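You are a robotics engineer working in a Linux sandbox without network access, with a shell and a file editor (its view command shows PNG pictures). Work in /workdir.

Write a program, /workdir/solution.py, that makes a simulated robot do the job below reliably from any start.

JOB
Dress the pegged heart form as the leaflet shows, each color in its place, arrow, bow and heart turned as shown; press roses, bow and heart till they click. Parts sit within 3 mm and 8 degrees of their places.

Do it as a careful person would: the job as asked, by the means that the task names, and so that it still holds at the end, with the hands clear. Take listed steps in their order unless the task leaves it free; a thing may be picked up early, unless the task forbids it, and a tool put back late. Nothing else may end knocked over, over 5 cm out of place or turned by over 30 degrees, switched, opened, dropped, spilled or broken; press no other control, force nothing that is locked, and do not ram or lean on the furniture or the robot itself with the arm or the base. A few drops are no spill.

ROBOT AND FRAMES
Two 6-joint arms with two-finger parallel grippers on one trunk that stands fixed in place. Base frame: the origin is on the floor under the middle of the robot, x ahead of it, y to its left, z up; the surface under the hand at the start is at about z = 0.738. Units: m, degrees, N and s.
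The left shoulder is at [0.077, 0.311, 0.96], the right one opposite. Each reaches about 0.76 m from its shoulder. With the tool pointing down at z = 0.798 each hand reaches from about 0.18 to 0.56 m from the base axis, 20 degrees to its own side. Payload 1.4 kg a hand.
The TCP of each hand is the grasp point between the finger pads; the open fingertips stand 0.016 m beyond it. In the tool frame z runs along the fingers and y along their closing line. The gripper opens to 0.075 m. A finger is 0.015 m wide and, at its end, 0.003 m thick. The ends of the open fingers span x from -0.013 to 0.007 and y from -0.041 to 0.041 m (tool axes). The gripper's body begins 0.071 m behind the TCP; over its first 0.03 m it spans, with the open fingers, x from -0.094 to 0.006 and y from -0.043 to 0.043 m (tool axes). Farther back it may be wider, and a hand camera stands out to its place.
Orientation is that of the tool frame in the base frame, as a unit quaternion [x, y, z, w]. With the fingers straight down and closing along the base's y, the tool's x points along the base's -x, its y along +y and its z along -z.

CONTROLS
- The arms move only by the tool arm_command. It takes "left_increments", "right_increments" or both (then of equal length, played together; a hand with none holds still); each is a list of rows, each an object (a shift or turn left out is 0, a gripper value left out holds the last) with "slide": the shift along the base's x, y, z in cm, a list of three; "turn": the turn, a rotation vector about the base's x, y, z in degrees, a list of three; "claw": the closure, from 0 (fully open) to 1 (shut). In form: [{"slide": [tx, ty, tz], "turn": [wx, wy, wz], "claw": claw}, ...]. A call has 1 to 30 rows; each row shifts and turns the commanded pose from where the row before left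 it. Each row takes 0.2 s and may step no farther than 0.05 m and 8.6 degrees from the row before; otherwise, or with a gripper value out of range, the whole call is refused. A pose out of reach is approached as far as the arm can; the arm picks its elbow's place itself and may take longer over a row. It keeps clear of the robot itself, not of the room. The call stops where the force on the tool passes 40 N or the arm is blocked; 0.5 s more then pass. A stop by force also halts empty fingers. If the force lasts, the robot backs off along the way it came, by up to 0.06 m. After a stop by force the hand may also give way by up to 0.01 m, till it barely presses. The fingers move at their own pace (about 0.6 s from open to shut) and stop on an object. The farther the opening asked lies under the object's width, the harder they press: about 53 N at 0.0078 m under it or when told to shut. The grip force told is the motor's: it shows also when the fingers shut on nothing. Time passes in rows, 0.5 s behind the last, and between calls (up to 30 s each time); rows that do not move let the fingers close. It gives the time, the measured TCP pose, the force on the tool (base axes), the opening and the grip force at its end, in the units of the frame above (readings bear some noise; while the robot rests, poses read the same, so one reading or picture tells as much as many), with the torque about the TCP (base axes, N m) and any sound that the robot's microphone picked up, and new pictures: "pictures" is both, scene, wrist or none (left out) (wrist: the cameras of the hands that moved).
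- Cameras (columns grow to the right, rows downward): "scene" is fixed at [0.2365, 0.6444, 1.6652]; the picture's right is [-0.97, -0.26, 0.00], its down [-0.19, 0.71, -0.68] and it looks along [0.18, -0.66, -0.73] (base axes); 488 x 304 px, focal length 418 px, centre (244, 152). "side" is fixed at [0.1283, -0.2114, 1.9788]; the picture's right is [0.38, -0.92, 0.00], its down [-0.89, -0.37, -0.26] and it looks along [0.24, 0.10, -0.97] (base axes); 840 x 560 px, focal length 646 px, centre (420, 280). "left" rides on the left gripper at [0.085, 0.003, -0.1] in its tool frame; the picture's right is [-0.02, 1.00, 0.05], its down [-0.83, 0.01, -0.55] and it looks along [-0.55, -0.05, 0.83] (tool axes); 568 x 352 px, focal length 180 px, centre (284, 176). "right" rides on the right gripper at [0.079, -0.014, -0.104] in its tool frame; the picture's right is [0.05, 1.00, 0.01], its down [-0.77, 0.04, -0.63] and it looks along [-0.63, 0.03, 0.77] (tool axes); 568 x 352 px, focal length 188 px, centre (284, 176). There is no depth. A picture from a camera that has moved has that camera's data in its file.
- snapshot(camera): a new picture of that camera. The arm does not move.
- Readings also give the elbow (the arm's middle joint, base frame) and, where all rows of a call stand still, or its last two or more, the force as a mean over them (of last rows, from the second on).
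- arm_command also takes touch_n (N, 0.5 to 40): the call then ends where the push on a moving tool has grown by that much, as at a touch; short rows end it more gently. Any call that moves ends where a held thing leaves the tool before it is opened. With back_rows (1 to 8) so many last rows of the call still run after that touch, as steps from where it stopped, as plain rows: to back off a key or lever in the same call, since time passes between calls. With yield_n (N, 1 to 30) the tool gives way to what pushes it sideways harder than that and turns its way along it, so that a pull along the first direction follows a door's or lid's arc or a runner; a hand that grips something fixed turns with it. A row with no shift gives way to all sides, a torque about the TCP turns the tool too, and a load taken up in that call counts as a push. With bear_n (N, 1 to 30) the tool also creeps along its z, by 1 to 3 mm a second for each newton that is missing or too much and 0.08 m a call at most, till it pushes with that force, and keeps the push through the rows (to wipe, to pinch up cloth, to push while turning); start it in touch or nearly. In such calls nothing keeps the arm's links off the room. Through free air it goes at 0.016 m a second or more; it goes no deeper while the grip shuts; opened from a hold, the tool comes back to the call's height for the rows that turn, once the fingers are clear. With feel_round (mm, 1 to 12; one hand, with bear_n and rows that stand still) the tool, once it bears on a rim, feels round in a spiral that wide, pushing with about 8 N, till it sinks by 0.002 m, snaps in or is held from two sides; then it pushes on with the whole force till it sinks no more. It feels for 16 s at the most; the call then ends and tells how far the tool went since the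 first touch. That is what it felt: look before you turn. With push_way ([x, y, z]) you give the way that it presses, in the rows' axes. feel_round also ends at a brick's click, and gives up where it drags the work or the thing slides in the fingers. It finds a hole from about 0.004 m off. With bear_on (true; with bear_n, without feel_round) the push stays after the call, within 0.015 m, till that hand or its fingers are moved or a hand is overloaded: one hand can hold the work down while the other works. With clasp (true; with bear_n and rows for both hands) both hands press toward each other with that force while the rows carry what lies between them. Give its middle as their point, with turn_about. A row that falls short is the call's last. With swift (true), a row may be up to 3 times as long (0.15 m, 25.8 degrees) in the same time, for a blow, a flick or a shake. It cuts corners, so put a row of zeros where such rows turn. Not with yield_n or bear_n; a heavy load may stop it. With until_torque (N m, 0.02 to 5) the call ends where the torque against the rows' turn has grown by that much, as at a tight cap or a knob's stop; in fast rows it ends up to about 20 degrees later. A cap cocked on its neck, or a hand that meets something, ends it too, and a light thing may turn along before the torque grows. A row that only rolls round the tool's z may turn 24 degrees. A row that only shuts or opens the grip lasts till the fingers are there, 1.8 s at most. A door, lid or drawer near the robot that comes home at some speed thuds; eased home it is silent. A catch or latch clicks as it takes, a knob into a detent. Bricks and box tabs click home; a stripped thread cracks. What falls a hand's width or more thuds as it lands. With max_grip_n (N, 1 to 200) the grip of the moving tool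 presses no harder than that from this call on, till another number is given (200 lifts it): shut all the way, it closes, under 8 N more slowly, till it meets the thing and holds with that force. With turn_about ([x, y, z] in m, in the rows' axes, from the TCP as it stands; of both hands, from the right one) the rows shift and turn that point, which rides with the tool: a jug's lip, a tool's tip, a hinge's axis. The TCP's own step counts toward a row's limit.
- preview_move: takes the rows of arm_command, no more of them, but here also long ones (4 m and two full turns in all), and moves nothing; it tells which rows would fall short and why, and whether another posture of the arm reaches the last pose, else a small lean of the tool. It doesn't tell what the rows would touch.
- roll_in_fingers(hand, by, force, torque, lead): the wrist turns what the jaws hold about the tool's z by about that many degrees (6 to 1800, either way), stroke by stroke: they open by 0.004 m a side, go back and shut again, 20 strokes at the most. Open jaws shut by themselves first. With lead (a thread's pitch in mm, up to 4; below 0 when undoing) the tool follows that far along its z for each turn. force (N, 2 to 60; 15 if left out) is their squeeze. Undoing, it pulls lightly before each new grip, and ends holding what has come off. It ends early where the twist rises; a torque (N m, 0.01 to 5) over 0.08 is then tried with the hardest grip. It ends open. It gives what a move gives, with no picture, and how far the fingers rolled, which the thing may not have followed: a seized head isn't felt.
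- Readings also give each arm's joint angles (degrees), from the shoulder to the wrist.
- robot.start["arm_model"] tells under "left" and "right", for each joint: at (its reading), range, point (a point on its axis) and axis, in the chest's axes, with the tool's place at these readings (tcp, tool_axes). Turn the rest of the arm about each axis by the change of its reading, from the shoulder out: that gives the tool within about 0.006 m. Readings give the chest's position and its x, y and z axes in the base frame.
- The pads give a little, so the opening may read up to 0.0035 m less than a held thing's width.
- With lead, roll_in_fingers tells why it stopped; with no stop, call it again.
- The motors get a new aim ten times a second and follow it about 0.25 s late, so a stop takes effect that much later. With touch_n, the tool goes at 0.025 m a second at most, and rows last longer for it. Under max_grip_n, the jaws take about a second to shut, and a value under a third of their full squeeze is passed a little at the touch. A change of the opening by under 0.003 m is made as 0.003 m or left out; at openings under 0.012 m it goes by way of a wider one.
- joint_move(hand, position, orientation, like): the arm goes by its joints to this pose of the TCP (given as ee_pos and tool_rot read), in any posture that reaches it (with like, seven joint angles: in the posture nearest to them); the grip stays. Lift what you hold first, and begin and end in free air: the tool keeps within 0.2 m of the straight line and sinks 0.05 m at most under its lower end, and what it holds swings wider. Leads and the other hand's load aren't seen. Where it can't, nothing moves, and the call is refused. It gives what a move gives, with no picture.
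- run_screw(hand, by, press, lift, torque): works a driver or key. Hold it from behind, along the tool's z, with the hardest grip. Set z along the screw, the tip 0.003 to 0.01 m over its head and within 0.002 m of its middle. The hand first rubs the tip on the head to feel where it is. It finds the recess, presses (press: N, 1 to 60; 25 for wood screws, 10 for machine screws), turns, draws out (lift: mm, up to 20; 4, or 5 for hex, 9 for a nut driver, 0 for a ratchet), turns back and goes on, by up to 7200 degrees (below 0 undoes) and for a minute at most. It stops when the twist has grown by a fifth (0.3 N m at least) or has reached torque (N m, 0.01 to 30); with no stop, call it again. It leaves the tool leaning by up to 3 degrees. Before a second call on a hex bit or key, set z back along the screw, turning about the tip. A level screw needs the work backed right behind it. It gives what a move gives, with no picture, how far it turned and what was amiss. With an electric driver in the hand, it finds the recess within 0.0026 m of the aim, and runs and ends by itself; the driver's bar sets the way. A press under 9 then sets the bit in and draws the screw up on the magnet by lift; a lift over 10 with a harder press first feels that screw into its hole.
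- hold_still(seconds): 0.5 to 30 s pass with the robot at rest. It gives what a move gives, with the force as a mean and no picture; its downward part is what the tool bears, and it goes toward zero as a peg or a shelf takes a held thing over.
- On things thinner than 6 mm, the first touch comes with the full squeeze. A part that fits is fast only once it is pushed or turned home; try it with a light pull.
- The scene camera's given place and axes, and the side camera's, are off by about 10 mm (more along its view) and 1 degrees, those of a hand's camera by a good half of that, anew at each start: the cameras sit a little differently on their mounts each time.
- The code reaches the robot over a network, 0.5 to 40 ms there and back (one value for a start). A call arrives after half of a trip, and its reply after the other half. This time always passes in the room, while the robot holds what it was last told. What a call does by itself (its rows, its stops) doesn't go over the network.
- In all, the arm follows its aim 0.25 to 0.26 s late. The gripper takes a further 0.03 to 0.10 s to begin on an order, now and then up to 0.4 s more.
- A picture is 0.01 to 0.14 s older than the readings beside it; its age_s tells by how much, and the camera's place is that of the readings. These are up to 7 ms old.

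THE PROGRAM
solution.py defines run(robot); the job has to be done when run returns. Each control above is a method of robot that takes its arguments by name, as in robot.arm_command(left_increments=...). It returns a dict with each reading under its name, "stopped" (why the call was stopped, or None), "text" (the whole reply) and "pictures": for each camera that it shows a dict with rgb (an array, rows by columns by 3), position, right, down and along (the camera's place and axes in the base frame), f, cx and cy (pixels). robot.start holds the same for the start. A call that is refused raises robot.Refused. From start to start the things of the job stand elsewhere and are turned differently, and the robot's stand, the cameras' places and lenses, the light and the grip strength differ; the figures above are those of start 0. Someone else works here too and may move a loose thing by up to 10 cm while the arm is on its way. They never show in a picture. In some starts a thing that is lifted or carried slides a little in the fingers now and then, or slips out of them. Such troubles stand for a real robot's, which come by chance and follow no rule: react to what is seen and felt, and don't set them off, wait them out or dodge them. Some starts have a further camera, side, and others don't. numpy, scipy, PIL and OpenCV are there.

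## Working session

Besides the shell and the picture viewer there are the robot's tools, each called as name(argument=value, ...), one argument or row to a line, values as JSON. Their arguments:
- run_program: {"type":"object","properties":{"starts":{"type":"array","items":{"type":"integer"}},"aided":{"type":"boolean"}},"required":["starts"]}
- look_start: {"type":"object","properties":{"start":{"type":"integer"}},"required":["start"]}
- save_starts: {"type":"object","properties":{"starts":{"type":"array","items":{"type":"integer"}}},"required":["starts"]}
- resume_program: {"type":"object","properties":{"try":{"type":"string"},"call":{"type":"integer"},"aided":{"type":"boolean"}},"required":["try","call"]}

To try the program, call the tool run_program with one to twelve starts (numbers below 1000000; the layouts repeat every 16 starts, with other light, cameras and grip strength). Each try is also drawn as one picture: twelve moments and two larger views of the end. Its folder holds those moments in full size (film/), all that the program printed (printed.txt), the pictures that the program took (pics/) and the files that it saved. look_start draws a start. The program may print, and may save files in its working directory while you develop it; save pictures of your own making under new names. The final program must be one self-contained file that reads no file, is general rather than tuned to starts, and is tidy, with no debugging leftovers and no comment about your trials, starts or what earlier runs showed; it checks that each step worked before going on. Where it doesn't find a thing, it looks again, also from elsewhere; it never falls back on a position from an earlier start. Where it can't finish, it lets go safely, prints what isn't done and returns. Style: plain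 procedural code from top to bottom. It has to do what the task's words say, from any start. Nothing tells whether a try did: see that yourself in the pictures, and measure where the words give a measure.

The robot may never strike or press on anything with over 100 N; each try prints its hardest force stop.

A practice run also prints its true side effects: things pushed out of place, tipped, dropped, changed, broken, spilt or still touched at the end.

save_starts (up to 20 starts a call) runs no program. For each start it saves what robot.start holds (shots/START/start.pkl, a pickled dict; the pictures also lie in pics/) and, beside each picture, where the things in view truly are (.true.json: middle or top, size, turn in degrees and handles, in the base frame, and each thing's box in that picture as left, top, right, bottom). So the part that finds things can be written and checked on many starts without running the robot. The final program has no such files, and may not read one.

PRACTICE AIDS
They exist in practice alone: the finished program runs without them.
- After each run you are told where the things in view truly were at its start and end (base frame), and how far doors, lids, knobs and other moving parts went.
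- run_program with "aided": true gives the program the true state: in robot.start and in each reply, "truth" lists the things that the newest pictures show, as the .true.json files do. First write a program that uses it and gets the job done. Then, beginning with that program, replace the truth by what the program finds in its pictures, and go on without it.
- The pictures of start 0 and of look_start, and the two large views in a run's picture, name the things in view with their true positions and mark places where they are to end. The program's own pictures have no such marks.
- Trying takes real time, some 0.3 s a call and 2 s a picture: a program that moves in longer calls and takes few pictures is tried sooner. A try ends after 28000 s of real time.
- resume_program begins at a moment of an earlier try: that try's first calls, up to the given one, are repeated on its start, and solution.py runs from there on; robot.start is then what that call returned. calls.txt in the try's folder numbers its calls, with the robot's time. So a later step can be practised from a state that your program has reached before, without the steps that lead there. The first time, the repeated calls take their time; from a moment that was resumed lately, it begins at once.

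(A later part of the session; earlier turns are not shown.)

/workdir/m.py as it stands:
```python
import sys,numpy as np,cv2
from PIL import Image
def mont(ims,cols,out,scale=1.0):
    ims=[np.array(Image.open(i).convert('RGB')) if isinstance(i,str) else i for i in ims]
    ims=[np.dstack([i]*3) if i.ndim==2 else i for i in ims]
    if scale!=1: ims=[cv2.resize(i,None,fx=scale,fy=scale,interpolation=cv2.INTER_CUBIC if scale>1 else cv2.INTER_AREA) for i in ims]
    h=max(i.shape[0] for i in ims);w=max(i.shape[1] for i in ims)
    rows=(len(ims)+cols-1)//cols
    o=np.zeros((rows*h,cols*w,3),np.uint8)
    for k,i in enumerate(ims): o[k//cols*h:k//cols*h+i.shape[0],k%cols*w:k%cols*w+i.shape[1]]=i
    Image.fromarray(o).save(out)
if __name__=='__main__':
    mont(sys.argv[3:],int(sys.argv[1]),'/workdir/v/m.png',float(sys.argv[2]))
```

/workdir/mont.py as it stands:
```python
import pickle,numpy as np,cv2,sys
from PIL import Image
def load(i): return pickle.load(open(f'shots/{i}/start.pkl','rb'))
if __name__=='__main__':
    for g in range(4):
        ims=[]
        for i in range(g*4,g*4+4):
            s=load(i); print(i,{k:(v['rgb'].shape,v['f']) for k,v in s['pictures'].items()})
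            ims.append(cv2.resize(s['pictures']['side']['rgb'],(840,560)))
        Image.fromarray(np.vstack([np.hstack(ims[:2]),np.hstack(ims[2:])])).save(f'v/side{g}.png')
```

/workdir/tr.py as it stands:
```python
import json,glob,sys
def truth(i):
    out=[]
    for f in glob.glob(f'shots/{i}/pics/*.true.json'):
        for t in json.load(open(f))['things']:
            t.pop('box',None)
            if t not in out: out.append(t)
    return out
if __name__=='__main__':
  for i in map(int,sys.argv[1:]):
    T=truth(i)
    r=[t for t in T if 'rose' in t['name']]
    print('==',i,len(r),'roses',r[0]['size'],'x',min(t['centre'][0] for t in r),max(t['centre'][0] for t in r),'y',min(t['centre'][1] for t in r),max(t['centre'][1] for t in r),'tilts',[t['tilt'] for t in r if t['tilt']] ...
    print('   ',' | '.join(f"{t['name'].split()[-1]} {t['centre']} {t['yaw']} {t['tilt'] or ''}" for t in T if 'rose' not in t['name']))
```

View /workdir/v/m.png

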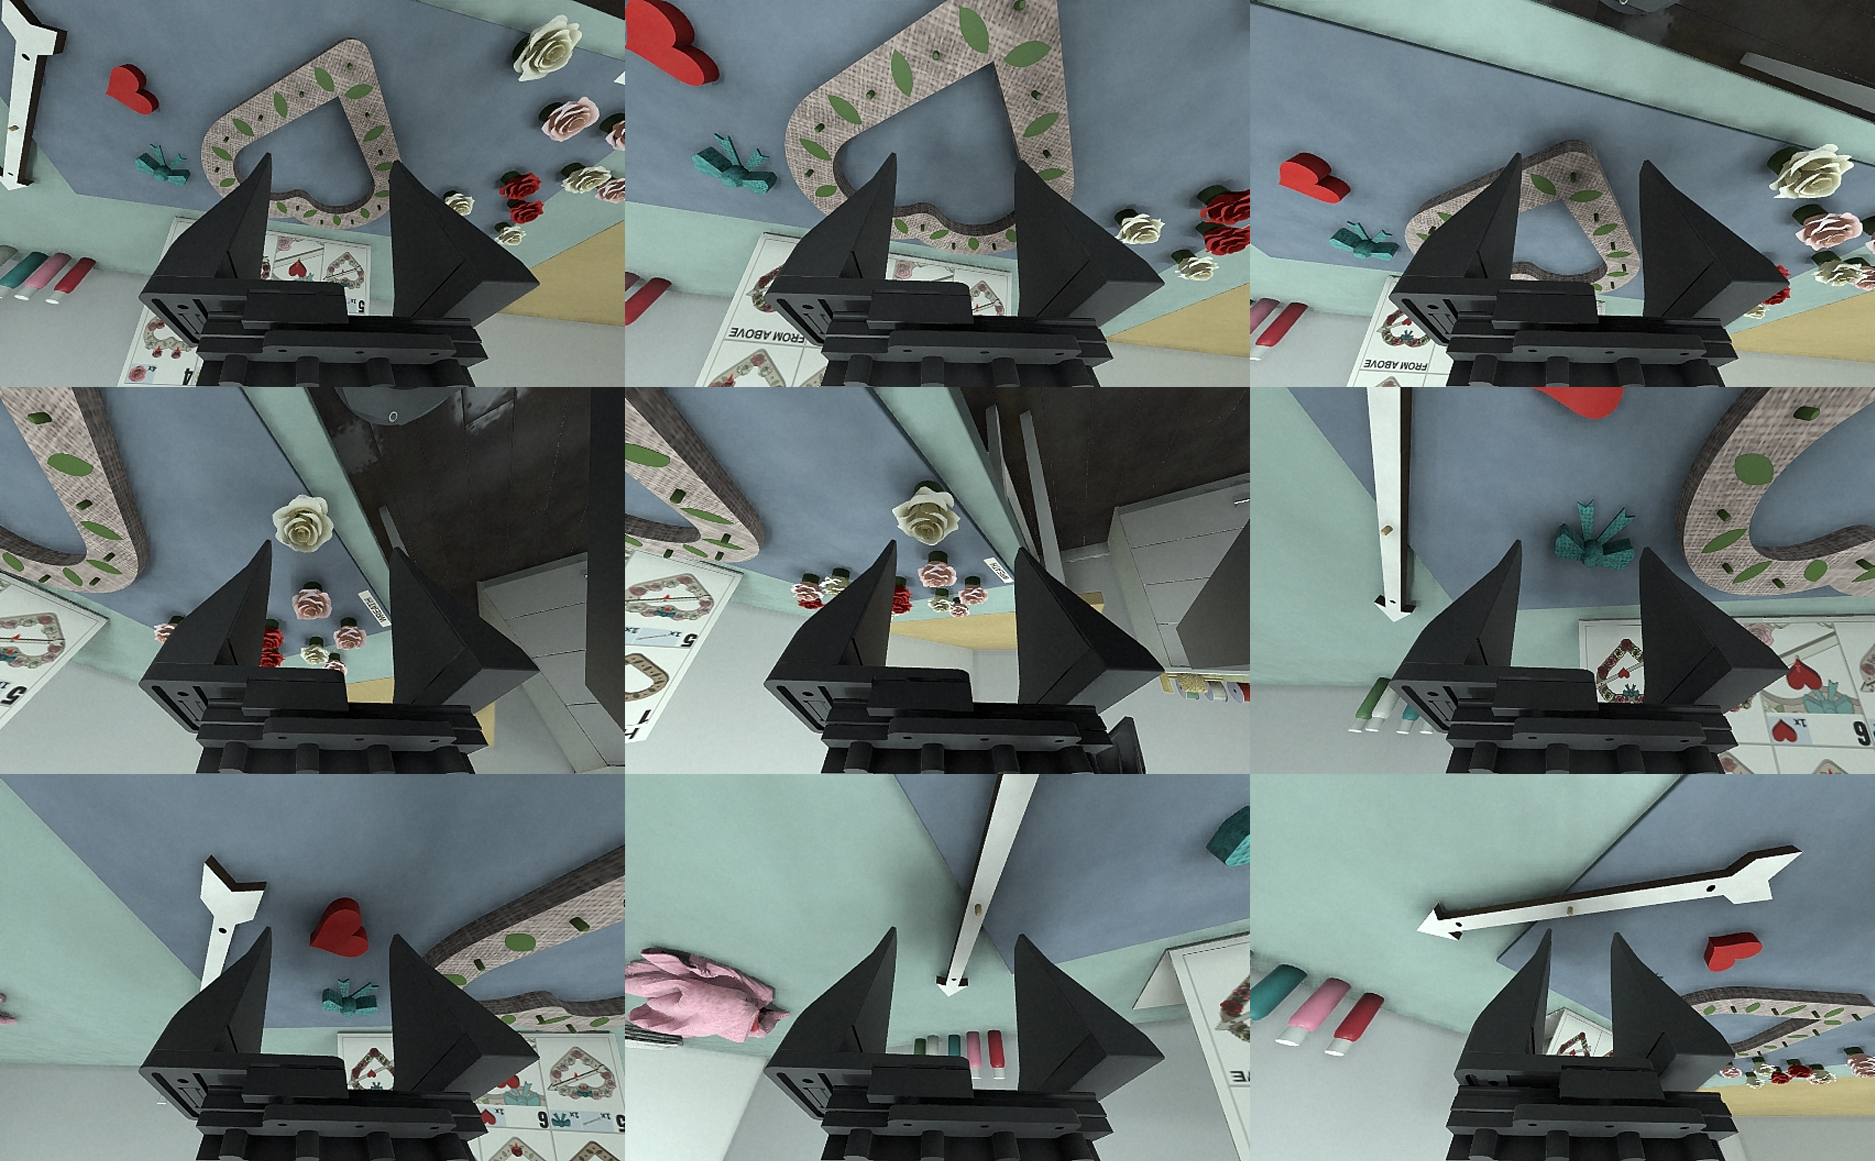

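```bash
cd /workdir; cat > k0.py <<'E'
import numpy as np,pickle
from scipy.spatial.transform import Rotation as Rot
from mont import load
from tr import truth
np.set_printoptions(precision=4,suppress=True,linewidth=170)
def chain(m,q):
    R=np.eye(3);t=np.zeros(3);P=[];A=[]
    for j in (0,1,3,4,5,6):
        a=np.array(m['axis'][j]);a/=np.linalg.norm(a);p=np.array(m['point'][j])
        P.append(R@p+t);A.append(R@a)
        r=Rot.from_rotvec(a*np.radians(q[j]-m['at'][j])).as_matrix()
        t=t+R@(p-r@p);R=R@r
    return R@np.array(m['tcp'])+t,R@np.array(m['tool_axes']).T,np.array(P),np.array(A)
log=pickle.load(open('runs/003_start0/log.pkl','rb'))
m=log[0]['arm_model']['right']
for r in log[:16:2]:
    p,R,_,_=chain(m,r['right_joint angles'])
    print((p+r['chest position']-r['right_ee_pos'])*1000,(Rot.from_quat(r['right_tool_rot'])*Rot.from_matrix(R.T)).as_rotvec(degrees=True),r['chest axes'])
for i in (0,9):
  for h in('left','right'):
    s=load(i);print(h,s['chest position'],*[x.ravel() for x in chain(s['arm_model'][h],[0,0,0,90,90,90,0])],sep='\n ')
for i in range(16):
    print(i,[(t['name'].split()[-1],t['size'],t['foot_top_z'][0]) for t in truth(i) if 'rose' not in t['name']])
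import os
for i in sorted(map(int,os.listdir('shots')))[:20]:
    s=load(i);o=[]
    for h in('left','right'):
        c=s['pictures'][h];R=Rot.from_quat(s[h+'_tool_rot']).as_matrix()
        o+=[np.round(R.T@(c['position']-s[h+'_ee_pos']),3),np.round(R.T@c['along'],2),np.round(s[h+'_ee_pos'],2)]
    print(i,*o)
E
python3 k0.py
```

```text
[-0.2833  0.1999 -0.0195] [-0.0305 -0.016   0.0399] [[1.0, 0.0001, 0.0], [-0.0001, 1.0, 0.0], [0.0, 0.0, 1.0]]
[-0.0464 -0.2139  0.3661] [0.0067 0.0175 0.0986] [[1.0, 0.0, 0.0], [0.0, 1.0, 0.0], [0.0, 0.0, 1.0]]
[-0.2133 -0.0102 -0.1146] [ 0.0134 -0.0628 -0.0862] [[1.0, 0.0, 0.0], [0.0, 1.0, 0.0], [0.0, 0.0, 1.0]]
[-0.1826 -0.0274 -0.0244] [ 0.0658 -0.1163  0.0308] [[1.0, 0.0, 0.0], [0.0, 1.0, 0.0], [0.0, 0.0, 1.0]]
[-0.0803  0.0671  0.4881] [-0.1005  0.017  -0.1323] [[1.0, 0.0, 0.0], [0.0, 1.0, 0.0], [0.0, 0.0, 1.0]]
[0.4082 0.0942 0.295 ] [ 0.0131  0.0165 -0.0889] [[1.0, 0.0, 0.0], [0.0, 1.0, 0.0], [0.0, 0.0, 1.0]]
[-0.0468 -0.096   0.0469] [ 0.0212 -0.0681 -0.022 ] [[1.0, 0.0, 0.0], [0.0, 1.0, 0.0], [0.0, 0.0, 1.0]]
[ 0.0529 -0.144  -0.0696] [ 0.0857 -0.0289 -0.0035] [[1.0, 0.0, 0.0], [0.0, 1.0, 0.0], [0.0, 0.0, 1.0]]
left
 [0.0, 0.0, 0.96]
 [0.281  0.3    0.0837]
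 [-1.     -0.      0.      0.0001  1.     -0.0001  0.     -0.     -1.    ]
 [ 0.06    0.3    -0.0409  0.08    0.3     0.      0.0801  0.3     0.264   0.325   0.3     0.324   0.3645  0.3001  0.25    0.325   0.3     0.2147]
 [ 0.      0.     -1.     -0.0001  1.      0.     -0.0001  1.     -0.     -0.0001  1.      0.      1.      0.0001  0.     -0.      0.0001  1.    ]
right
 [0.0, 0.0, 0.96]
 [ 0.281  -0.3     0.0837]
 [-1.     -0.0001 -0.0001 -0.      1.     -0.      0.      0.     -1.    ]
 [ 0.06   -0.3    -0.0409  0.08   -0.3     0.      0.08   -0.3     0.264   0.325  -0.3     0.324   0.3645 -0.3     0.25    0.325  -0.3     0.2147]
 [ 0.      0.      1.      0.      1.      0.      0.      1.      0.      0.      1.      0.     -1.      0.      0.0001 -0.0001 -0.     -1.    ]
left
 [0.0001, -0.0, 0.9599]
 [0.281  0.3001 0.0837]
 [-1.     -0.      0.     -0.0001  1.      0.     -0.      0.     -1.    ]
 [ 0.06    0.3    -0.0409  0.08    0.2999 -0.      0.0799  0.3     0.264   0.325   0.3     0.324   0.3645  0.3     0.25    0.325   0.3001  0.2147]
 [ 0.      0.     -1.     -0.0001  1.      0.     -0.0001  1.      0.     -0.0001  1.     -0.      1.      0.0001  0.     -0.     -0.      1.    ]
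right
 [0.0001, -0.0, 0.9599]
 [ 0.281  -0.3     0.0837]
 [-1.     -0.0002  0.0001 -0.0002  1.     -0.     -0.0001 -0.0001 -1.    ]
 [ 0.06   -0.3    -0.0409  0.08   -0.3     0.      0.08   -0.3     0.264   0.3249 -0.3     0.324   0.3645 -0.3     0.25    0.325  -0.3     0.2147]
 [ 0.      0.      1.     -0.0001  1.      0.     -0.0001  1.      0.     -0.0001  1.     -0.     -1.     -0.0001 -0.0001  0.0001 -0.     -1.    ]
0 [('form', [0.295, 0.274, 0.029], 0.747), ('arrow', [0.322, 0.04, 0.02], 0.747), ('bow', [0.066, 0.053, 0.021], 0.74), ('heart', [0.046, 0.046, 0.014], 0.747), ('board', [0.791, 0.336, 0.008], 0.738)]
1 [('form', [0.323, 0.299, 0.031], 0.748), ('arrow', [0.352, 0.044, 0.022], 0.748), ('bow', [0.073, 0.058, 0.023], 0.741), ('heart', [0.05, 0.051, 0.016], 0.748), ('board', [0.807, 0.333, 0.009], 0.739)]
2 [('form', [0.307, 0.285, 0.03], 0.748), ('arrow', [0.335, 0.042, 0.021], 0.748), ('bow', [0.069, 0.055, 0.022], 0.741), ('heart', [0.048, 0.048, 0.015], 0.748), ('board', [0.796, 0.348, 0.009], 0.739)]
3 [('form', [0.311, 0.288, 0.03], 0.749), ('arrow', [0.338, 0.042, 0.021], 0.739), ('bow', [0.07, 0.056, 0.022], 0.742), ('heart', [0.049, 0.049, 0.015], 0.749), ('board', [0.795, 0.341, 0.009], 0.74)]
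4 [('form', [0.288, 0.267, 0.028], 0.745), ('arrow', [0.314, 0.039, 0.02], 0.745), ('bow', [0.065, 0.052, 0.02], 0.729), ('heart', [0.045, 0.045, 0.014], 0.745), ('board', [0.764, 0.353, 0.009], 0.736)]
5 [('form', [0.299, 0.277, 0.029], 0.748), ('arrow', [0.326, 0.041, 0.02], 0.748), ('bow', [0.067, 0.054, 0.021], 0.741), ('heart', [0.047, 0.047, 0.014], 0.748)]
6 [('form', [0.328, 0.304, 0.032], 0.741), ('arrow', [0.357, 0.044, 0.022], 0.741), ('bow', [0.074, 0.059, 0.023], 0.734), ('heart', [0.051, 0.051, 0.016], 0.741), ('board', [0.762, 0.354, 0.009], 0.732)]
7 [('form', [0.313, 0.29, 0.03], 0.746), ('arrow', [0.341, 0.042, 0.021], 0.746), ('bow', [0.07, 0.056, 0.022], 0.745), ('heart', [0.049, 0.049, 0.015], 0.737), ('board', [0.784, 0.334, 0.009], 0.737)]
8 [('form', [0.312, 0.289, 0.03], 0.752), ('arrow', [0.34, 0.042, 0.021], 0.752), ('bow', [0.07, 0.056, 0.022], 0.745), ('heart', [0.049, 0.049, 0.015], 0.752), ('board', [0.812, 0.357, 0.009], 0.743)]
9 [('form', [0.303, 0.281, 0.029], 0.739), ('arrow', [0.33, 0.041, 0.021], 0.73), ('bow', [0.068, 0.054, 0.022], 0.732), ('heart', [0.047, 0.047, 0.015], 0.739), ('board', [0.757, 0.36, 0.009], 0.731)]
10 [('form', [0.294, 0.273, 0.028], 0.744), ('arrow', [0.32, 0.04, 0.02], 0.744), ('bow', [0.066, 0.053, 0.021], 0.74), ('heart', [0.046, 0.046, 0.014], 0.744), ('board', [0.79, 0.335, 0.009], 0.735)]
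11 [('form', [0.308, 0.285, 0.03], 0.751), ('arrow', [0.335, 0.042, 0.021], 0.742), ('bow', [0.069, 0.055, 0.022], 0.747), ('heart', [0.048, 0.048, 0.015], 0.751), ('board', [0.786, 0.344, 0.009], 0.742)]
12 [('form', [0.293, 0.272, 0.028], 0.741), ('arrow', [0.319, 0.04, 0.02], 0.741), ('bow', [0.066, 0.052, 0.021], 0.734), ('heart', [0.046, 0.046, 0.014], 0.741), ('board', [0.761, 0.341, 0.008], 0.732)]
13 [('form', [0.295, 0.273, 0.029], 0.745), ('arrow', [0.321, 0.04, 0.02], 0.736), ('bow', [0.066, 0.053, 0.021], 0.738), ('heart', [0.046, 0.046, 0.014], 0.745), ('board', [0.765, 0.338, 0.009], 0.736)]
14 [('form', [0.296, 0.274, 0.029], 0.747), ('arrow', [0.323, 0.04, 0.02], 0.747), ('bow', [0.067, 0.053, 0.021], 0.74), ('heart', [0.046, 0.046, 0.014], 0.747), ('board', [0.807, 0.352, 0.009], 0.738)]
15 [('form', [0.307, 0.285, 0.03], 0.757), ('arrow', [0.335, 0.042, 0.021], 0.748), ('bow', [0.069, 0.055, 0.022], 0.75), ('heart', [0.048, 0.048, 0.015], 0.757), ('board', [0.774, 0.338, 0.009], 0.748)]
0 [ 0.085  0.004 -0.101] [-0.55 -0.05  0.83] [0.26 0.46 0.96] [ 0.079 -0.014 -0.103] [-0.63  0.03  0.78] [ 0.29 -0.16  1.01]
1 [ 0.081  0.006 -0.105] [-0.61 -0.07  0.79] [0.29 0.16 0.99] [ 0.086 -0.011 -0.102] [-0.62  0.08  0.78] [ 0.26 -0.46  0.97]
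2 [ 0.083  0.013 -0.103] [-0.57  0.    0.82] [0.29 0.42 0.97] [ 0.086 -0.01  -0.103] [-0.59  0.08  0.81] [ 0.31 -0.25  0.97]
3 [ 0.079  0.004 -0.102] [-0.67 -0.08  0.74] [0.35 0.19 0.97] [ 0.084 -0.007 -0.102] [-0.65  0.09  0.76] [ 0.27 -0.07  1.02]
4 [ 0.083  0.014 -0.103] [-0.61 -0.01  0.8 ] [0.31 0.12 0.96] [ 0.086 -0.004 -0.102] [-0.57  0.11  0.81] [ 0.3  -0.15  1.01]
5 [ 0.087  0.005 -0.103] [-0.55 -0.1   0.83] [0.24 0.48 0.96] [ 0.083 -0.007 -0.102] [-0.65  0.01  0.76] [ 0.28 -0.44  1.  ]
6 [ 0.082  0.005 -0.104] [-0.66 -0.05  0.75] [0.3  0.26 0.96] [ 0.083 -0.008 -0.103] [-0.64  0.01  0.77] [ 0.27 -0.02  0.96]
7 [ 0.082  0.007 -0.102] [-0.68 -0.02  0.73] [0.27 0.46 0.96] [ 0.081 -0.012 -0.098] [-0.62  0.1   0.78] [ 0.26 -0.47  0.99]
8 [ 0.078  0.011 -0.102] [-0.63 -0.04  0.78] [0.27 0.35 0.97] [ 0.084 -0.004 -0.099] [-0.58  0.01  0.81] [0.27 0.   0.98]
9 [ 0.082  0.006 -0.1  ] [-0.63 -0.03  0.78] [0.27 0.02 0.99] [ 0.085 -0.004 -0.101] [-0.65  0.11  0.75] [ 0.3  -0.26  1.01]
10 [ 0.082  0.013 -0.102] [-0.67 -0.06  0.74] [0.3  0.15 1.02] [ 0.087 -0.007 -0.1  ] [-0.54  0.03  0.84] [ 0.26 -0.08  1.01]
11 [ 0.082  0.004 -0.104] [-0.67 -0.09  0.74] [0.33 0.21 0.97] [ 0.085 -0.01  -0.098] [-0.63  0.12  0.77] [ 0.28 -0.43  0.97]
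12 [ 0.079  0.003 -0.102] [-0.58 -0.01  0.81] [0.29 0.41 0.96] [ 0.087 -0.005 -0.102] [-0.56  0.1   0.82] [ 0.33 -0.21  0.96]
13 [ 0.083  0.013 -0.099] [-0.64 -0.01  0.77] [0.31 0.37 0.96] [ 0.086 -0.011 -0.101] [-0.58  0.01  0.81] [ 0.34 -0.38  0.96]
14 [ 0.084  0.011 -0.1  ] [-0.62  0.    0.78] [0.33 0.21 0.97] [ 0.084 -0.012 -0.098] [-0.6   0.05  0.8 ] [ 0.28 -0.42  0.96]
15 [ 0.083  0.006 -0.103] [-0.58  0.01  0.82] [0.3  0.15 0.98] [ 0.083 -0.005 -0.103] [-0.6   0.11  0.79] [ 0.27 -0.45  0.98]
16 [ 0.083  0.004 -0.103] [-0.56 -0.06  0.82] [0.26 0.46 1.01] [ 0.082 -0.005 -0.1  ] [-0.67  0.01  0.74] [ 0.3  -0.14  0.97]
17 [ 0.084  0.002 -0.103] [-0.67 -0.04  0.74] [0.26 0.47 0.99] [ 0.082 -0.004 -0.099] [-0.66  0.02  0.75] [ 0.26 -0.46  0.97]
18 [ 0.08   0.015 -0.102] [-0.58 -0.02  0.82] [0.29 0.42 0.97] [ 0.086 -0.003 -0.098] [-0.58  0.08  0.81] [ 0.33 -0.22  0.97]
19 [ 0.085  0.01  -0.1  ] [-0.6  -0.03  0.8 ] [0.28 0.19 1.01] [ 0.084 -0.011 -0.101] [-0.64  0.12  0.76] [ 0.31 -0.11  0.97]
```

```bash
cd /workdir; mkdir -p src; cat > kin.py <<'E'
import numpy as np
from scipy.spatial.transform import Rotation as Rot
DOWN=np.diag([-1.,1,-1])
BASE={'left':np.array([.06,.3,.96]),'right':np.array([.06,-.3,.96])}
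LINKS=np.array([[0,0,0],[.02,0,0],[0,0,.264],[.245,0,.06],[0,0,-.074],[0,0,0]])
TOOL=np.array([.044,0,.1663])
AX=(2,1,1,1,0,2)
SIGN={'left':np.array([-1,1,1,1,1,1]),'right':np.array([1,1,1,1,-1,-1])}
LO=np.radians([-140,-88,-88,-178,-88,-118]);HI=np.radians([140,118,85,-2,88,118])
def rot(ax,a):
    c,s=np.cos(a),np.sin(a)
    if ax==0: return np.array([[1,0,0],[0,c,-s],[0,s,c]])
    if ax==1: return np.array([[c,0,s],[0,1,0],[-s,0,c]])
    return np.array([[c,-s,0],[s,c,0],[0,0,1]])
def ori(yaw,tilt): return rot(2,np.radians(yaw))@rot(1,-np.radians(tilt))@DOWN
def fk(h,q,full=False):
    p=BASE[h];R=np.eye(3);P=[];A=[]
    for l,ax,a in zip(LINKS,AX,q):
        p=p+R@l;R=R@rot(ax,a);P.append(p);A.append(R[:,ax])
    R=R@DOWN;p=p+R@TOOL
    if full:
        P=np.array(P);A=np.array(A)
        return p,R,np.vstack([np.cross(A,p-P).T,A.T]),P
    return p,R
def ik(h,p,R):
    w=p-R@TOOL-BASE[h];q0=np.arctan2(w[1],w[0])
    M=rot(2,-q0)@R@DOWN
    a=np.arctan2(M[0,2],M[2,2]);q4=-np.arcsin(np.clip(M[1,2],-1,1));q5=np.arctan2(M[1,0],M[1,1])
    r=np.hypot(w[0],w[1])-.02+.074*np.sin(a);z=w[2]+.074*np.cos(a)
    l1=.264;l2=np.hypot(.245,.06);c=(r*r+z*z-l1*l1-l2*l2)/(2*l1*l2)
    if abs(c)>1: return None
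    b=np.arccos(c);q1=np.arctan2(r,z)-np.arctan2(l2*np.sin(b),l1+l2*c);q2=b-np.arctan2(.245,.06)
    return np.array([q0,q1,q2,a-q1-q2,q4,q5])
def readq(h,r):
    q=np.radians(np.delete(r[h+'_joint angles'],2)-np.array([0,0,90,90,90,0]))*SIGN[h]
    p,R,J,_=fk(h,q,True)
    e=np.r_[(np.array(r[h+'_ee_pos'])-p)/1e-4,Rot.from_matrix(Rot.from_quat(r[h+'_tool_rot']).as_matrix()@R.T).as_rotvec()/1e-3,np.zeros(6)]
    return q+np.linalg.lstsq(np.vstack([J[:3]/1e-4,J[3:]/1e-3,np.eye(6)/5e-4]),e,rcond=None)[0]
E
cat > solution.py <<'E'
import sys,pickle; sys.path.insert(0,'/workdir')
from kin import *
def run(robot):
    s=robot.start; log=[]
    H=('left','right')
    cmd={h:readq(h,s) for h in H}
    def go(tq,tag,extra=0,**k):
        n=int(max(1,max(np.ceil(np.abs(tq[h]-cmd[h]).max()/np.radians(3)) for h in H)))
        a={}
        for h in H:
            P=[fk(h,cmd[h]+(tq[h]-cmd[h])*i/n) for i in range(n+1)]
            a[h+'_increments']=[dict(slide=list((b[0]-c[0])*100),turn=list(Rot.from_matrix(b[1]@c[1].T).as_rotvec(degrees=True))) for c,b in zip(P,P[1:])]+[{}]*extra
            cmd[h]=tq[h].copy()
        r=robot.arm_command(**a,**k); log.append((tag,{h:cmd[h].copy() for h in H},r))
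    q0={'left':ik('left',np.array([.36,.25,.9]),ori(-10,10)),'right':ik('right',np.array([.46,-.4,.88]),ori(-10,10))}
    go(q0,'go')
    go(q0,'stay');go(q0,'stay',10)
    for d in list(np.arange(.2,2.1,.2))+list(np.arange(1.8,-2.1,-.2))+list(np.arange(-1.8,.1,.2)):
        go({h:q0[h]+np.radians(d)*np.array([1,1,-1,2,2,2]) for h in H},'ramp')
    rg=np.random.default_rng(0)
    for i in range(30):
        t={h:q0[h]+np.radians(rg.uniform(-4,4,6)) for h in H}
        go(t,'rand'); go(t,'stay')
    pickle.dump(log,open('log.pkl','wb'))
E
```

```text
(no output)
```

run_program(
  starts=[0],
)

```text
start 0: the program ran to its end; ended at 93 s after 103 calls; force stops 0; side effects: none; picture: runs/004_start0/film.png
truly, at the start (base frame, m): pegged heart form middle [0.439, -0.225, 0.761], turned -104.0 degrees; cupid arrow middle [0.414, -0.603, 0.757], turned -45.0 degrees; pop-on rose middle [0.673, 0.02, 0.757], turned -16.0 degrees; pop-on rose middle [0.517, 0.12, 0.765], turned 49.0 degrees; pop-on rose middle [0.466, 0.075, 0.765], turned -39.0 degrees; pop-on rose middle [0.307, -0.019, 0.765], turned 101.0 degrees; pop-on rose middle [0.58, 0.139, 0.765], turned 92.0 degrees; pop-on rose middle [0.509, 0.004, 0.765], turned 112.0 degrees; pop-on rose middle [0.447, 0.154, 0.765], turned -172.0 degrees; pop-on rose middle [0.367, 0.056, 0.765], turned -142.0 degrees; pop-on rose middle [0.469, 0.23, 0.757], turned -117.0 degrees; pop-on rose middle [0.568, -0.017, 0.765], turned -125.0 degrees; pop-on rose middle [0.376, 0.142, 0.765], turned -144.0 degrees; ribbon bow middle [0.468, -0.448, 0.755], turned -119.0 degrees; pop-on heart middle [0.368, -0.436, 0.754], turned 29.0 degrees; wreath project board middle [0.436, -0.214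, 0.743], turned -99.0 degrees
truly, at the end (base frame, m): pegged heart form middle [0.439, -0.225, 0.761], turned -104.0 degrees; cupid arrow middle [0.414, -0.603, 0.757], turned -45.0 degrees; pop-on rose middle [0.673, 0.02, 0.757], turned -16.0 degrees; pop-on rose middle [0.517, 0.12, 0.765], turned 49.0 degrees; pop-on rose middle [0.466, 0.075, 0.765], turned -39.0 degrees; pop-on rose middle [0.307, -0.019, 0.765], turned 101.0 degrees; pop-on rose middle [0.58, 0.139, 0.765], turned 92.0 degrees; pop-on rose middle [0.509, 0.004, 0.765], turned 112.0 degrees; pop-on rose middle [0.447, 0.154, 0.765], turned -172.0 degrees; pop-on rose middle [0.367, 0.056, 0.765], turned -142.0 degrees; pop-on rose middle [0.469, 0.23, 0.757], turned -117.0 degrees; pop-on rose middle [0.568, -0.017, 0.765], turned -125.0 degrees; pop-on rose middle [0.376, 0.142, 0.765], turned -144.0 degrees; ribbon bow middle [0.468, -0.448, 0.755], turned -119.0 degrees; pop-on heart middle [0.368, -0.436, 0.754], turned 29.0 degrees; wreath project board middle [0.436, -0.214, 0.743], turned -99.0 degrees
```

```bash
cd /workdir; python3 -c "import matplotlib" ; cat > plot.py <<'E'
import numpy as np,cv2
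def plot(series,title='',w=300,h=220):
    im=np.full((h,w,3),255,np.uint8)
    X=np.concatenate([np.asarray(s[0],float) for s in series]);Y=np.concatenate([np.asarray(s[1],float) for s in series])
    x0,x1,y0,y1=X.min(),X.max(),Y.min(),Y.max()
    f=lambda x,y:(int(15+(x-x0)/(x1-x0+1e-12)*(w-30)),int(h-15-(y-y0)/(y1-y0+1e-12)*(h-40)))
    cv2.line(im,f(x0,0),f(x1,0),(200,200,200));cv2.line(im,f(0,y0),f(0,y1),(200,200,200))
    for s,c in zip(series,[(200,0,0),(0,0,220),(0,150,0),(0,0,0),(200,0,200),(0,160,160)]):
        P=[f(x,y) for x,y in zip(s[0],s[1])]
        for p in P: cv2.circle(im,p,2,c,-1)
        if len(s)>2: cv2.polylines(im,[np.array(P)],False,c)
    cv2.putText(im,f'{title} x[{x0:.2f},{x1:.2f}] y[{y0:.2f},{y1:.2f}]',(2,12),0,.38,(0,0,0))
    return im
E
cat > a1.py <<'E'
import pickle,sys
from kin import *
from plot import plot
from m import mont
log=pickle.load(open(sys.argv[1]+'/log.pkl','rb'))
ims=[]
np.set_printoptions(precision=2,suppress=True,linewidth=170)
for h in('left','right'):
    C=np.degrees([l[1][h] for l in log]);Q=np.degrees([readq(h,l[2]) for l in log]);tag=np.array([l[0] for l in log])
    T=np.array([fk(h,np.radians(q),True)[2].T@np.r_[l[2][h+'_ft_force'],l[2][h+'_torque']] for q,l in zip(Q,log)])
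    print((Q-C)[:3])
    r=tag=='ramp';i=np.where(tag=='rand')[0]
    for j in range(6): ims.append(plot([(C[r,j]-C[0,j],Q[r,j]-C[0,j],1)],f'{h}{j}'))
    for j in range(6): ims.append(plot([(C[i,j]-Q[i-1,j],Q[i,j]-C[i,j]),(C[i,j]-Q[i-1,j],Q[i+1,j]-C[i,j])],f'err'))
    for j in range(6): ims.append(plot([(Q[:,j]-C[:,j],T[:,j])],f'tau'))
mont(ims,6,'v/m.png')
E
python3 a1.py runs/004_start0
```

```text
[[ 0.25 -0.64 -1.5   1.75 -0.24 -1.19]
 [ 0.18 -0.67 -1.44  1.32 -0.23 -0.68]
 [ 0.18 -0.67 -1.44  1.32 -0.21 -0.58]]
[[ 0.25 -1.09  1.13  1.41 -0.29 -1.24]
 [ 0.2  -1.12  1.14  0.73 -0.37 -0.74]
 [ 0.2  -1.11  1.13  0.72 -0.37 -0.75]]Traceback (most recent call last):
  File "<string>", line 1, in <module>
    import matplotlib
ModuleNotFoundError: No module named 'matplotlib'
```

View /workdir/v/m.png

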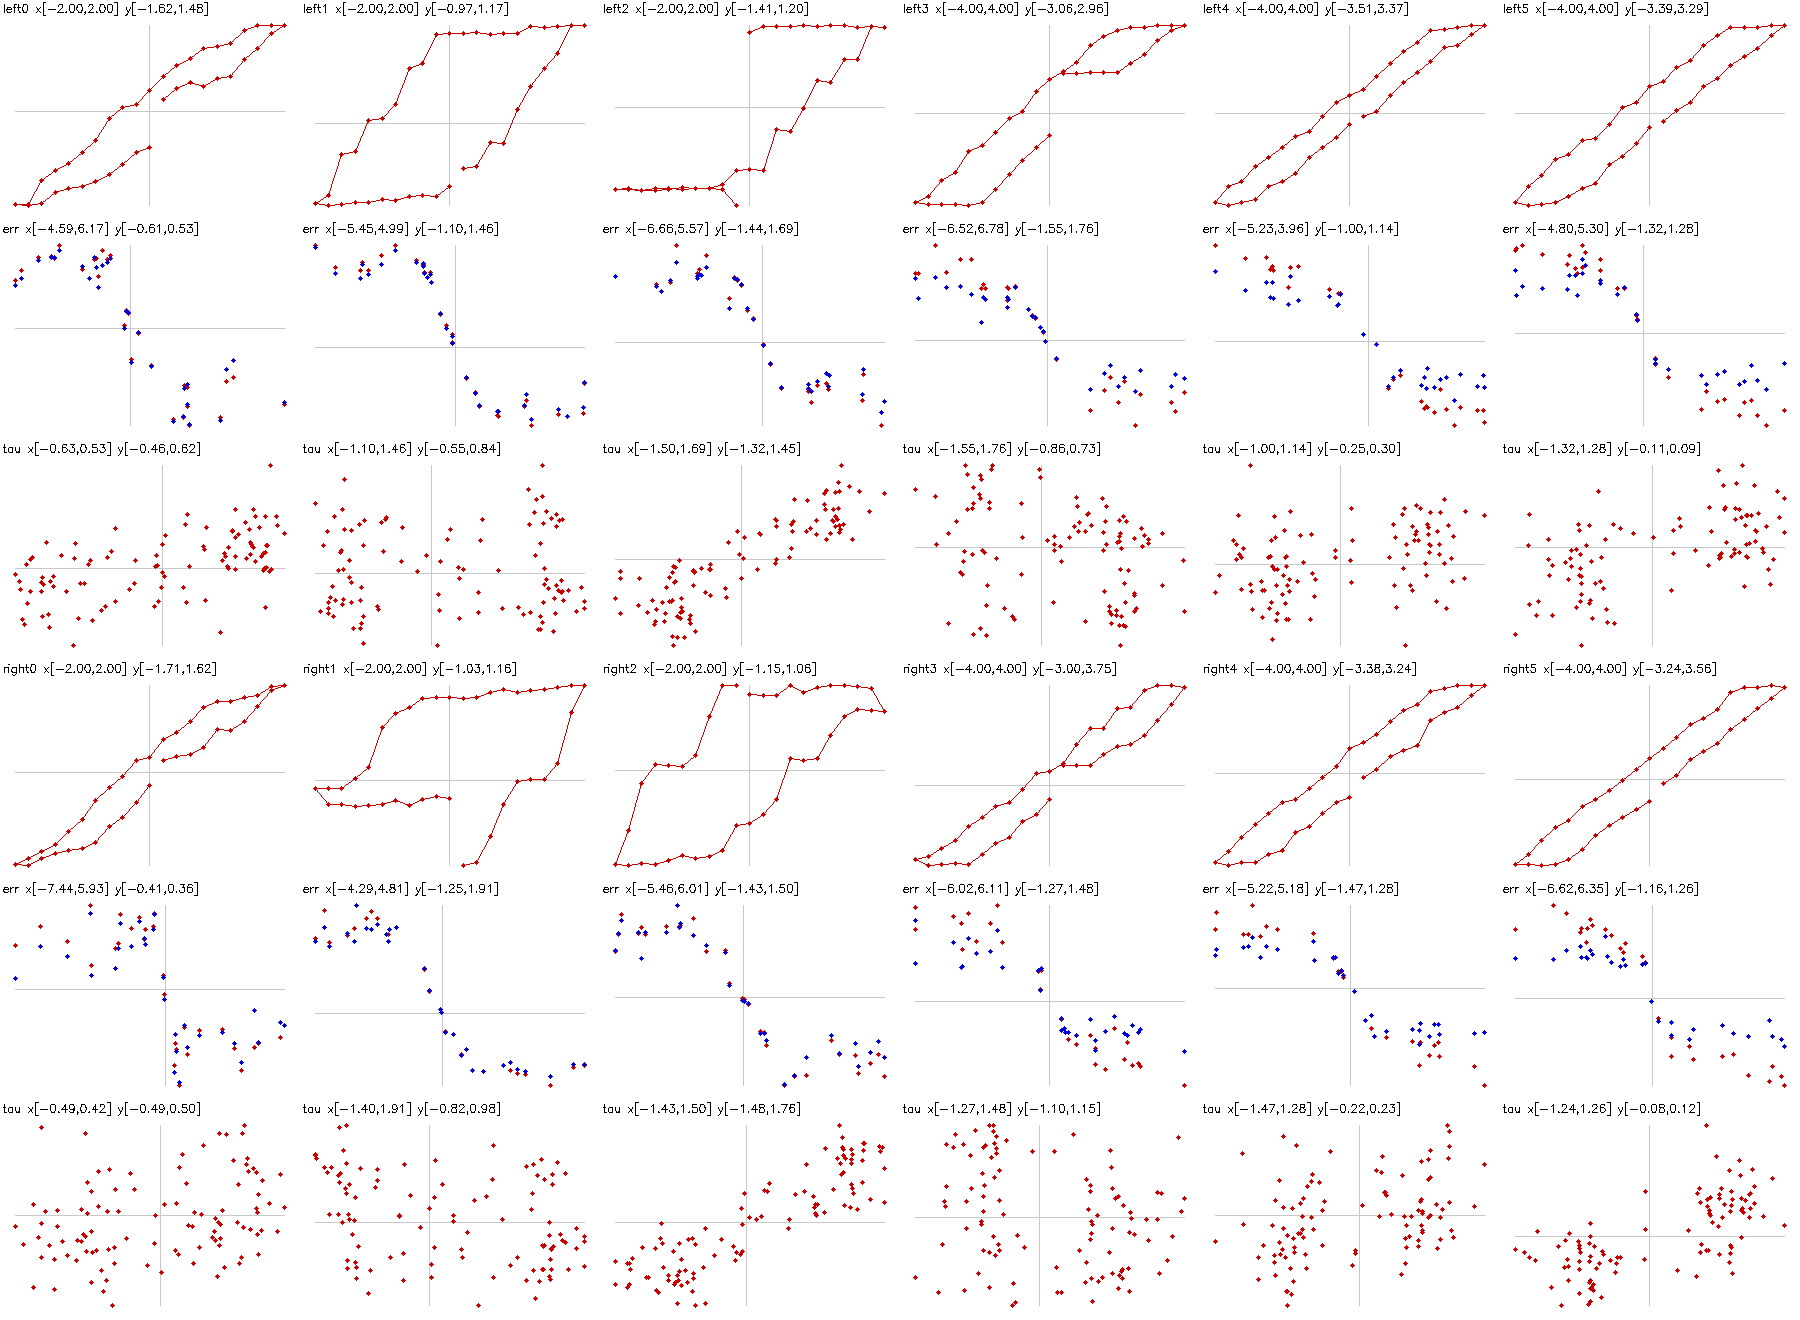

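```bash
cd /workdir; cat > f0.py <<'E'
from mont import *
from tr import truth
from m import mont
import os
def proj(c,P):
    d=P-c['position'];z=d@c['along']
    return np.stack([c['cx']+c['f']*(d@c['right'])/z,c['cy']+c['f']*(d@c['down'])/z],-1)
def rect(c,t,s,z,ext,res):
    u=np.arange(-ext[0],ext[0]+1e-9,res);v=np.arange(ext[1],-ext[1]-1e-9,-res);U,V=np.meshgrid(u*s,v*s);a=np.radians(t['yaw'])
    P=np.stack([t['centre'][0]+U*np.cos(a)-V*np.sin(a),t['centre'][1]+U*np.sin(a)+V*np.cos(a),0*U+z],-1)
    m=proj(c,P).astype(np.float32)
    return cv2.remap(c['rgb'],m[...,0],m[...,1],cv2.INTER_CUBIC)
if __name__=='__main__':
  L=[]
  for i in [1,5,7,11,15,17,21,23,27,31,1003,77777]:
    t=[t for t in truth(i) if 'form' in t['name']][0];s=t['size'][0]/.308
    L.append(rect(load(i)['pictures']['side'],t,s,t['foot_top_z'][0]+.02*s,(.2,.2),.0005))
  def feat(im):
    f=im.astype(np.float32);return cv2.GaussianBlur((f[...,0]-f[...,1])/(f.sum(2)+30),(0,0),2)
  A=[L[0]]
  for im in L[1:]:
    W=np.eye(3,dtype=np.float32)
    try:
        for sg,md in((20,cv2.MOTION_HOMOGRAPHY),(8,cv2.MOTION_HOMOGRAPHY),(2,cv2.MOTION_HOMOGRAPHY)):
            a,b=[cv2.GaussianBlur(np.clip(feat(x)-np.median(feat(x)),-.08,.08),(0,0),sg) for x in(L[0],im)]
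            cc,W=cv2.findTransformECC(a,b,W,md,(3,50,1e-5))
        print(cc)
        if cc>.75:A.append(cv2.warpPerspective(im,W,im.shape[1::-1],flags=cv2.INTER_CUBIC|cv2.WARP_INVERSE_MAP))
    except Exception as e: print('x')
  av=np.median(A,0).astype(np.uint8);np.save('formavg.npy',av);Image.fromarray(av).save('v/m.png')
E
python3 f0.py
```

```text
0.9020162115306326
0.9175624109352307
0.8488723002244658
0.7952892863932648
0.9859654680085557
0.7322574016622267
0.8984220658954405
0.845289876391493
0.8857768053886206
0.6761758329402593
0.882897186301419
```

View /workdir/v/m.png

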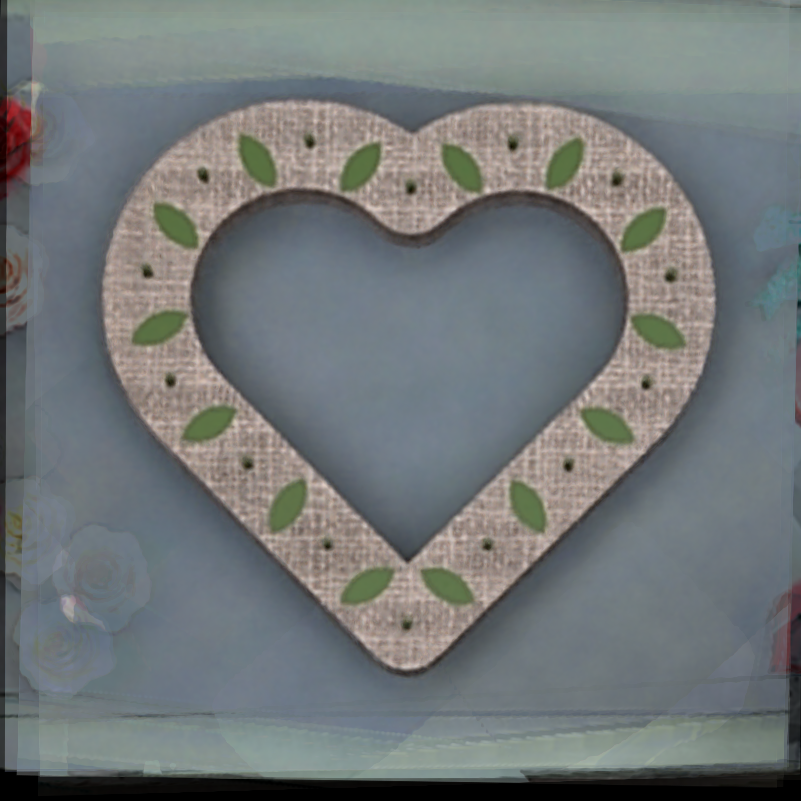

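```bash
cd /workdir; cat > solution.py <<'E'
import sys,pickle; sys.path.insert(0,'/workdir')
from kin import *
def run(robot):
    s=robot.start; log=[('start','left',None,s),('start','right',None,s)]
    H=('left','right')
    T=s['truth']; get=lambda n:[t for t in T if t['name'].endswith(n)]
    form=get('form')[0]; z0=form['foot_top_z'][0]; c=np.array(form['centre']); a=np.radians(form['yaw']+90); fw=np.array([np.cos(a),np.sin(a),0])
    cmd={h:readq(h,s) for h in H}
    def path(h,q0,q1):
        n=1
        while True:
            P=[fk(h,q0+(q1-q0)*i/n) for i in range(n+1)]
            rows=[dict(slide=list((b[0]-c[0])*100),turn=list(Rot.from_matrix(b[1]@c[1].T).as_rotvec(degrees=True))) for c,b in zip(P,P[1:])]
            if all(np.linalg.norm(r['slide'])<4 and np.linalg.norm(r['turn'])<8.4 for r in rows): return rows
            n+=1
    def go(h,q,tag,claw=None):
        rows=path(h,cmd[h],q)+[{},{}]; cmd[h]=q
        if claw is not None: rows[0]['claw']=claw; rows+=[{},{}]
        while len(rows)>30: robot.arm_command(**{h+'_increments':rows[:25]}); rows=rows[25:]
        r=robot.arm_command(**{h+'_increments':rows},pictures='wrist'); log.append((tag,h,q,r))
        if r['stopped'] or np.abs(readq(h,r)-q).max()>.04: print(tag,r['stopped'],np.degrees(readq(h,r)-q).round(1))
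    def polar(h,az,r,z,yaw=0,tilt=0):
        return ik(h,np.array([BASE[h][0]+r*np.cos(np.radians(az)),BASE[h][1]+r*np.sin(np.radians(az)),z]),ori(az+yaw,tilt))
    park={'left':polar('left',45,.26,.97),'right':polar('right',-45,.26,.97)}
    for h in H: go(h,park[h],'park')
    rg=np.random.default_rng(int(abs(c[1])*1e4))
    def sample(h,ctr,rad,zs,tl=(-10,30)):
        for _ in range(5000):
            p=np.r_[np.array(ctr[:2])+rg.uniform(-rad,rad,2),z0+rg.uniform(*zs)]
            az=np.degrees(np.arctan2(*(p-BASE[h])[1::-1]))
            R=ori(az+rg.uniform(-70,70),rg.uniform(*tl))@rot(0,rg.uniform(-.1,.1))
            q=ik(h,p,R)
            if q is None or (q<LO+.06).any() or (q>HI-.06).any() or q[2]<-1.0: continue
            b=p+R@np.array([-.11,0,-.1]); cam=p+R@np.array([.085,0,-.1])
            if max((b-c)@fw,(p-c)@fw+.02,(cam-c)@fw)>.15 or min(cam[0],p[0],b[0])<.19: continue
            return q
    for h in H:
        sg=1 if h=='left' else -1
        for cl in(.3,.6,1,0): go(h,park[h],'claw',cl)
        for az in(60,30,0,-30,-50): go(h,polar(h,az*sg,.28,.98),'survey')
        for i in range(26):
            q=sample(h,c,.13,(.075,.17))
            if q is not None: go(h,q,'form',claw=(0,1,.45,0)[i%4] if i<17 else None)
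        items=get('rose') if h=='left' else get('bow')*6+get('heart')*4+get('arrow')*5
        for t in items+[t for t in items if t['tilt']>90]*3:
            q=sample(h,t['centre'],.02,(.075,.11) if h=='left' else (.06,.1),(-15,25))
            if q is not None: go(h,q,t['name'].split()[-1])
        go(h,park[h],'park')
    p,R=fk('right',park['right']+.1)
    r=robot.joint_move(hand='right',position=list(p),orientation=list(Rot.from_matrix(R).as_quat()));print(r['t']-log[-1][3]['t'],np.degrees(readq('right',r)-park['right']-.1).round(1))
    pickle.dump(log,open('log.pkl','wb'))
E
```

```text
(no output)
```

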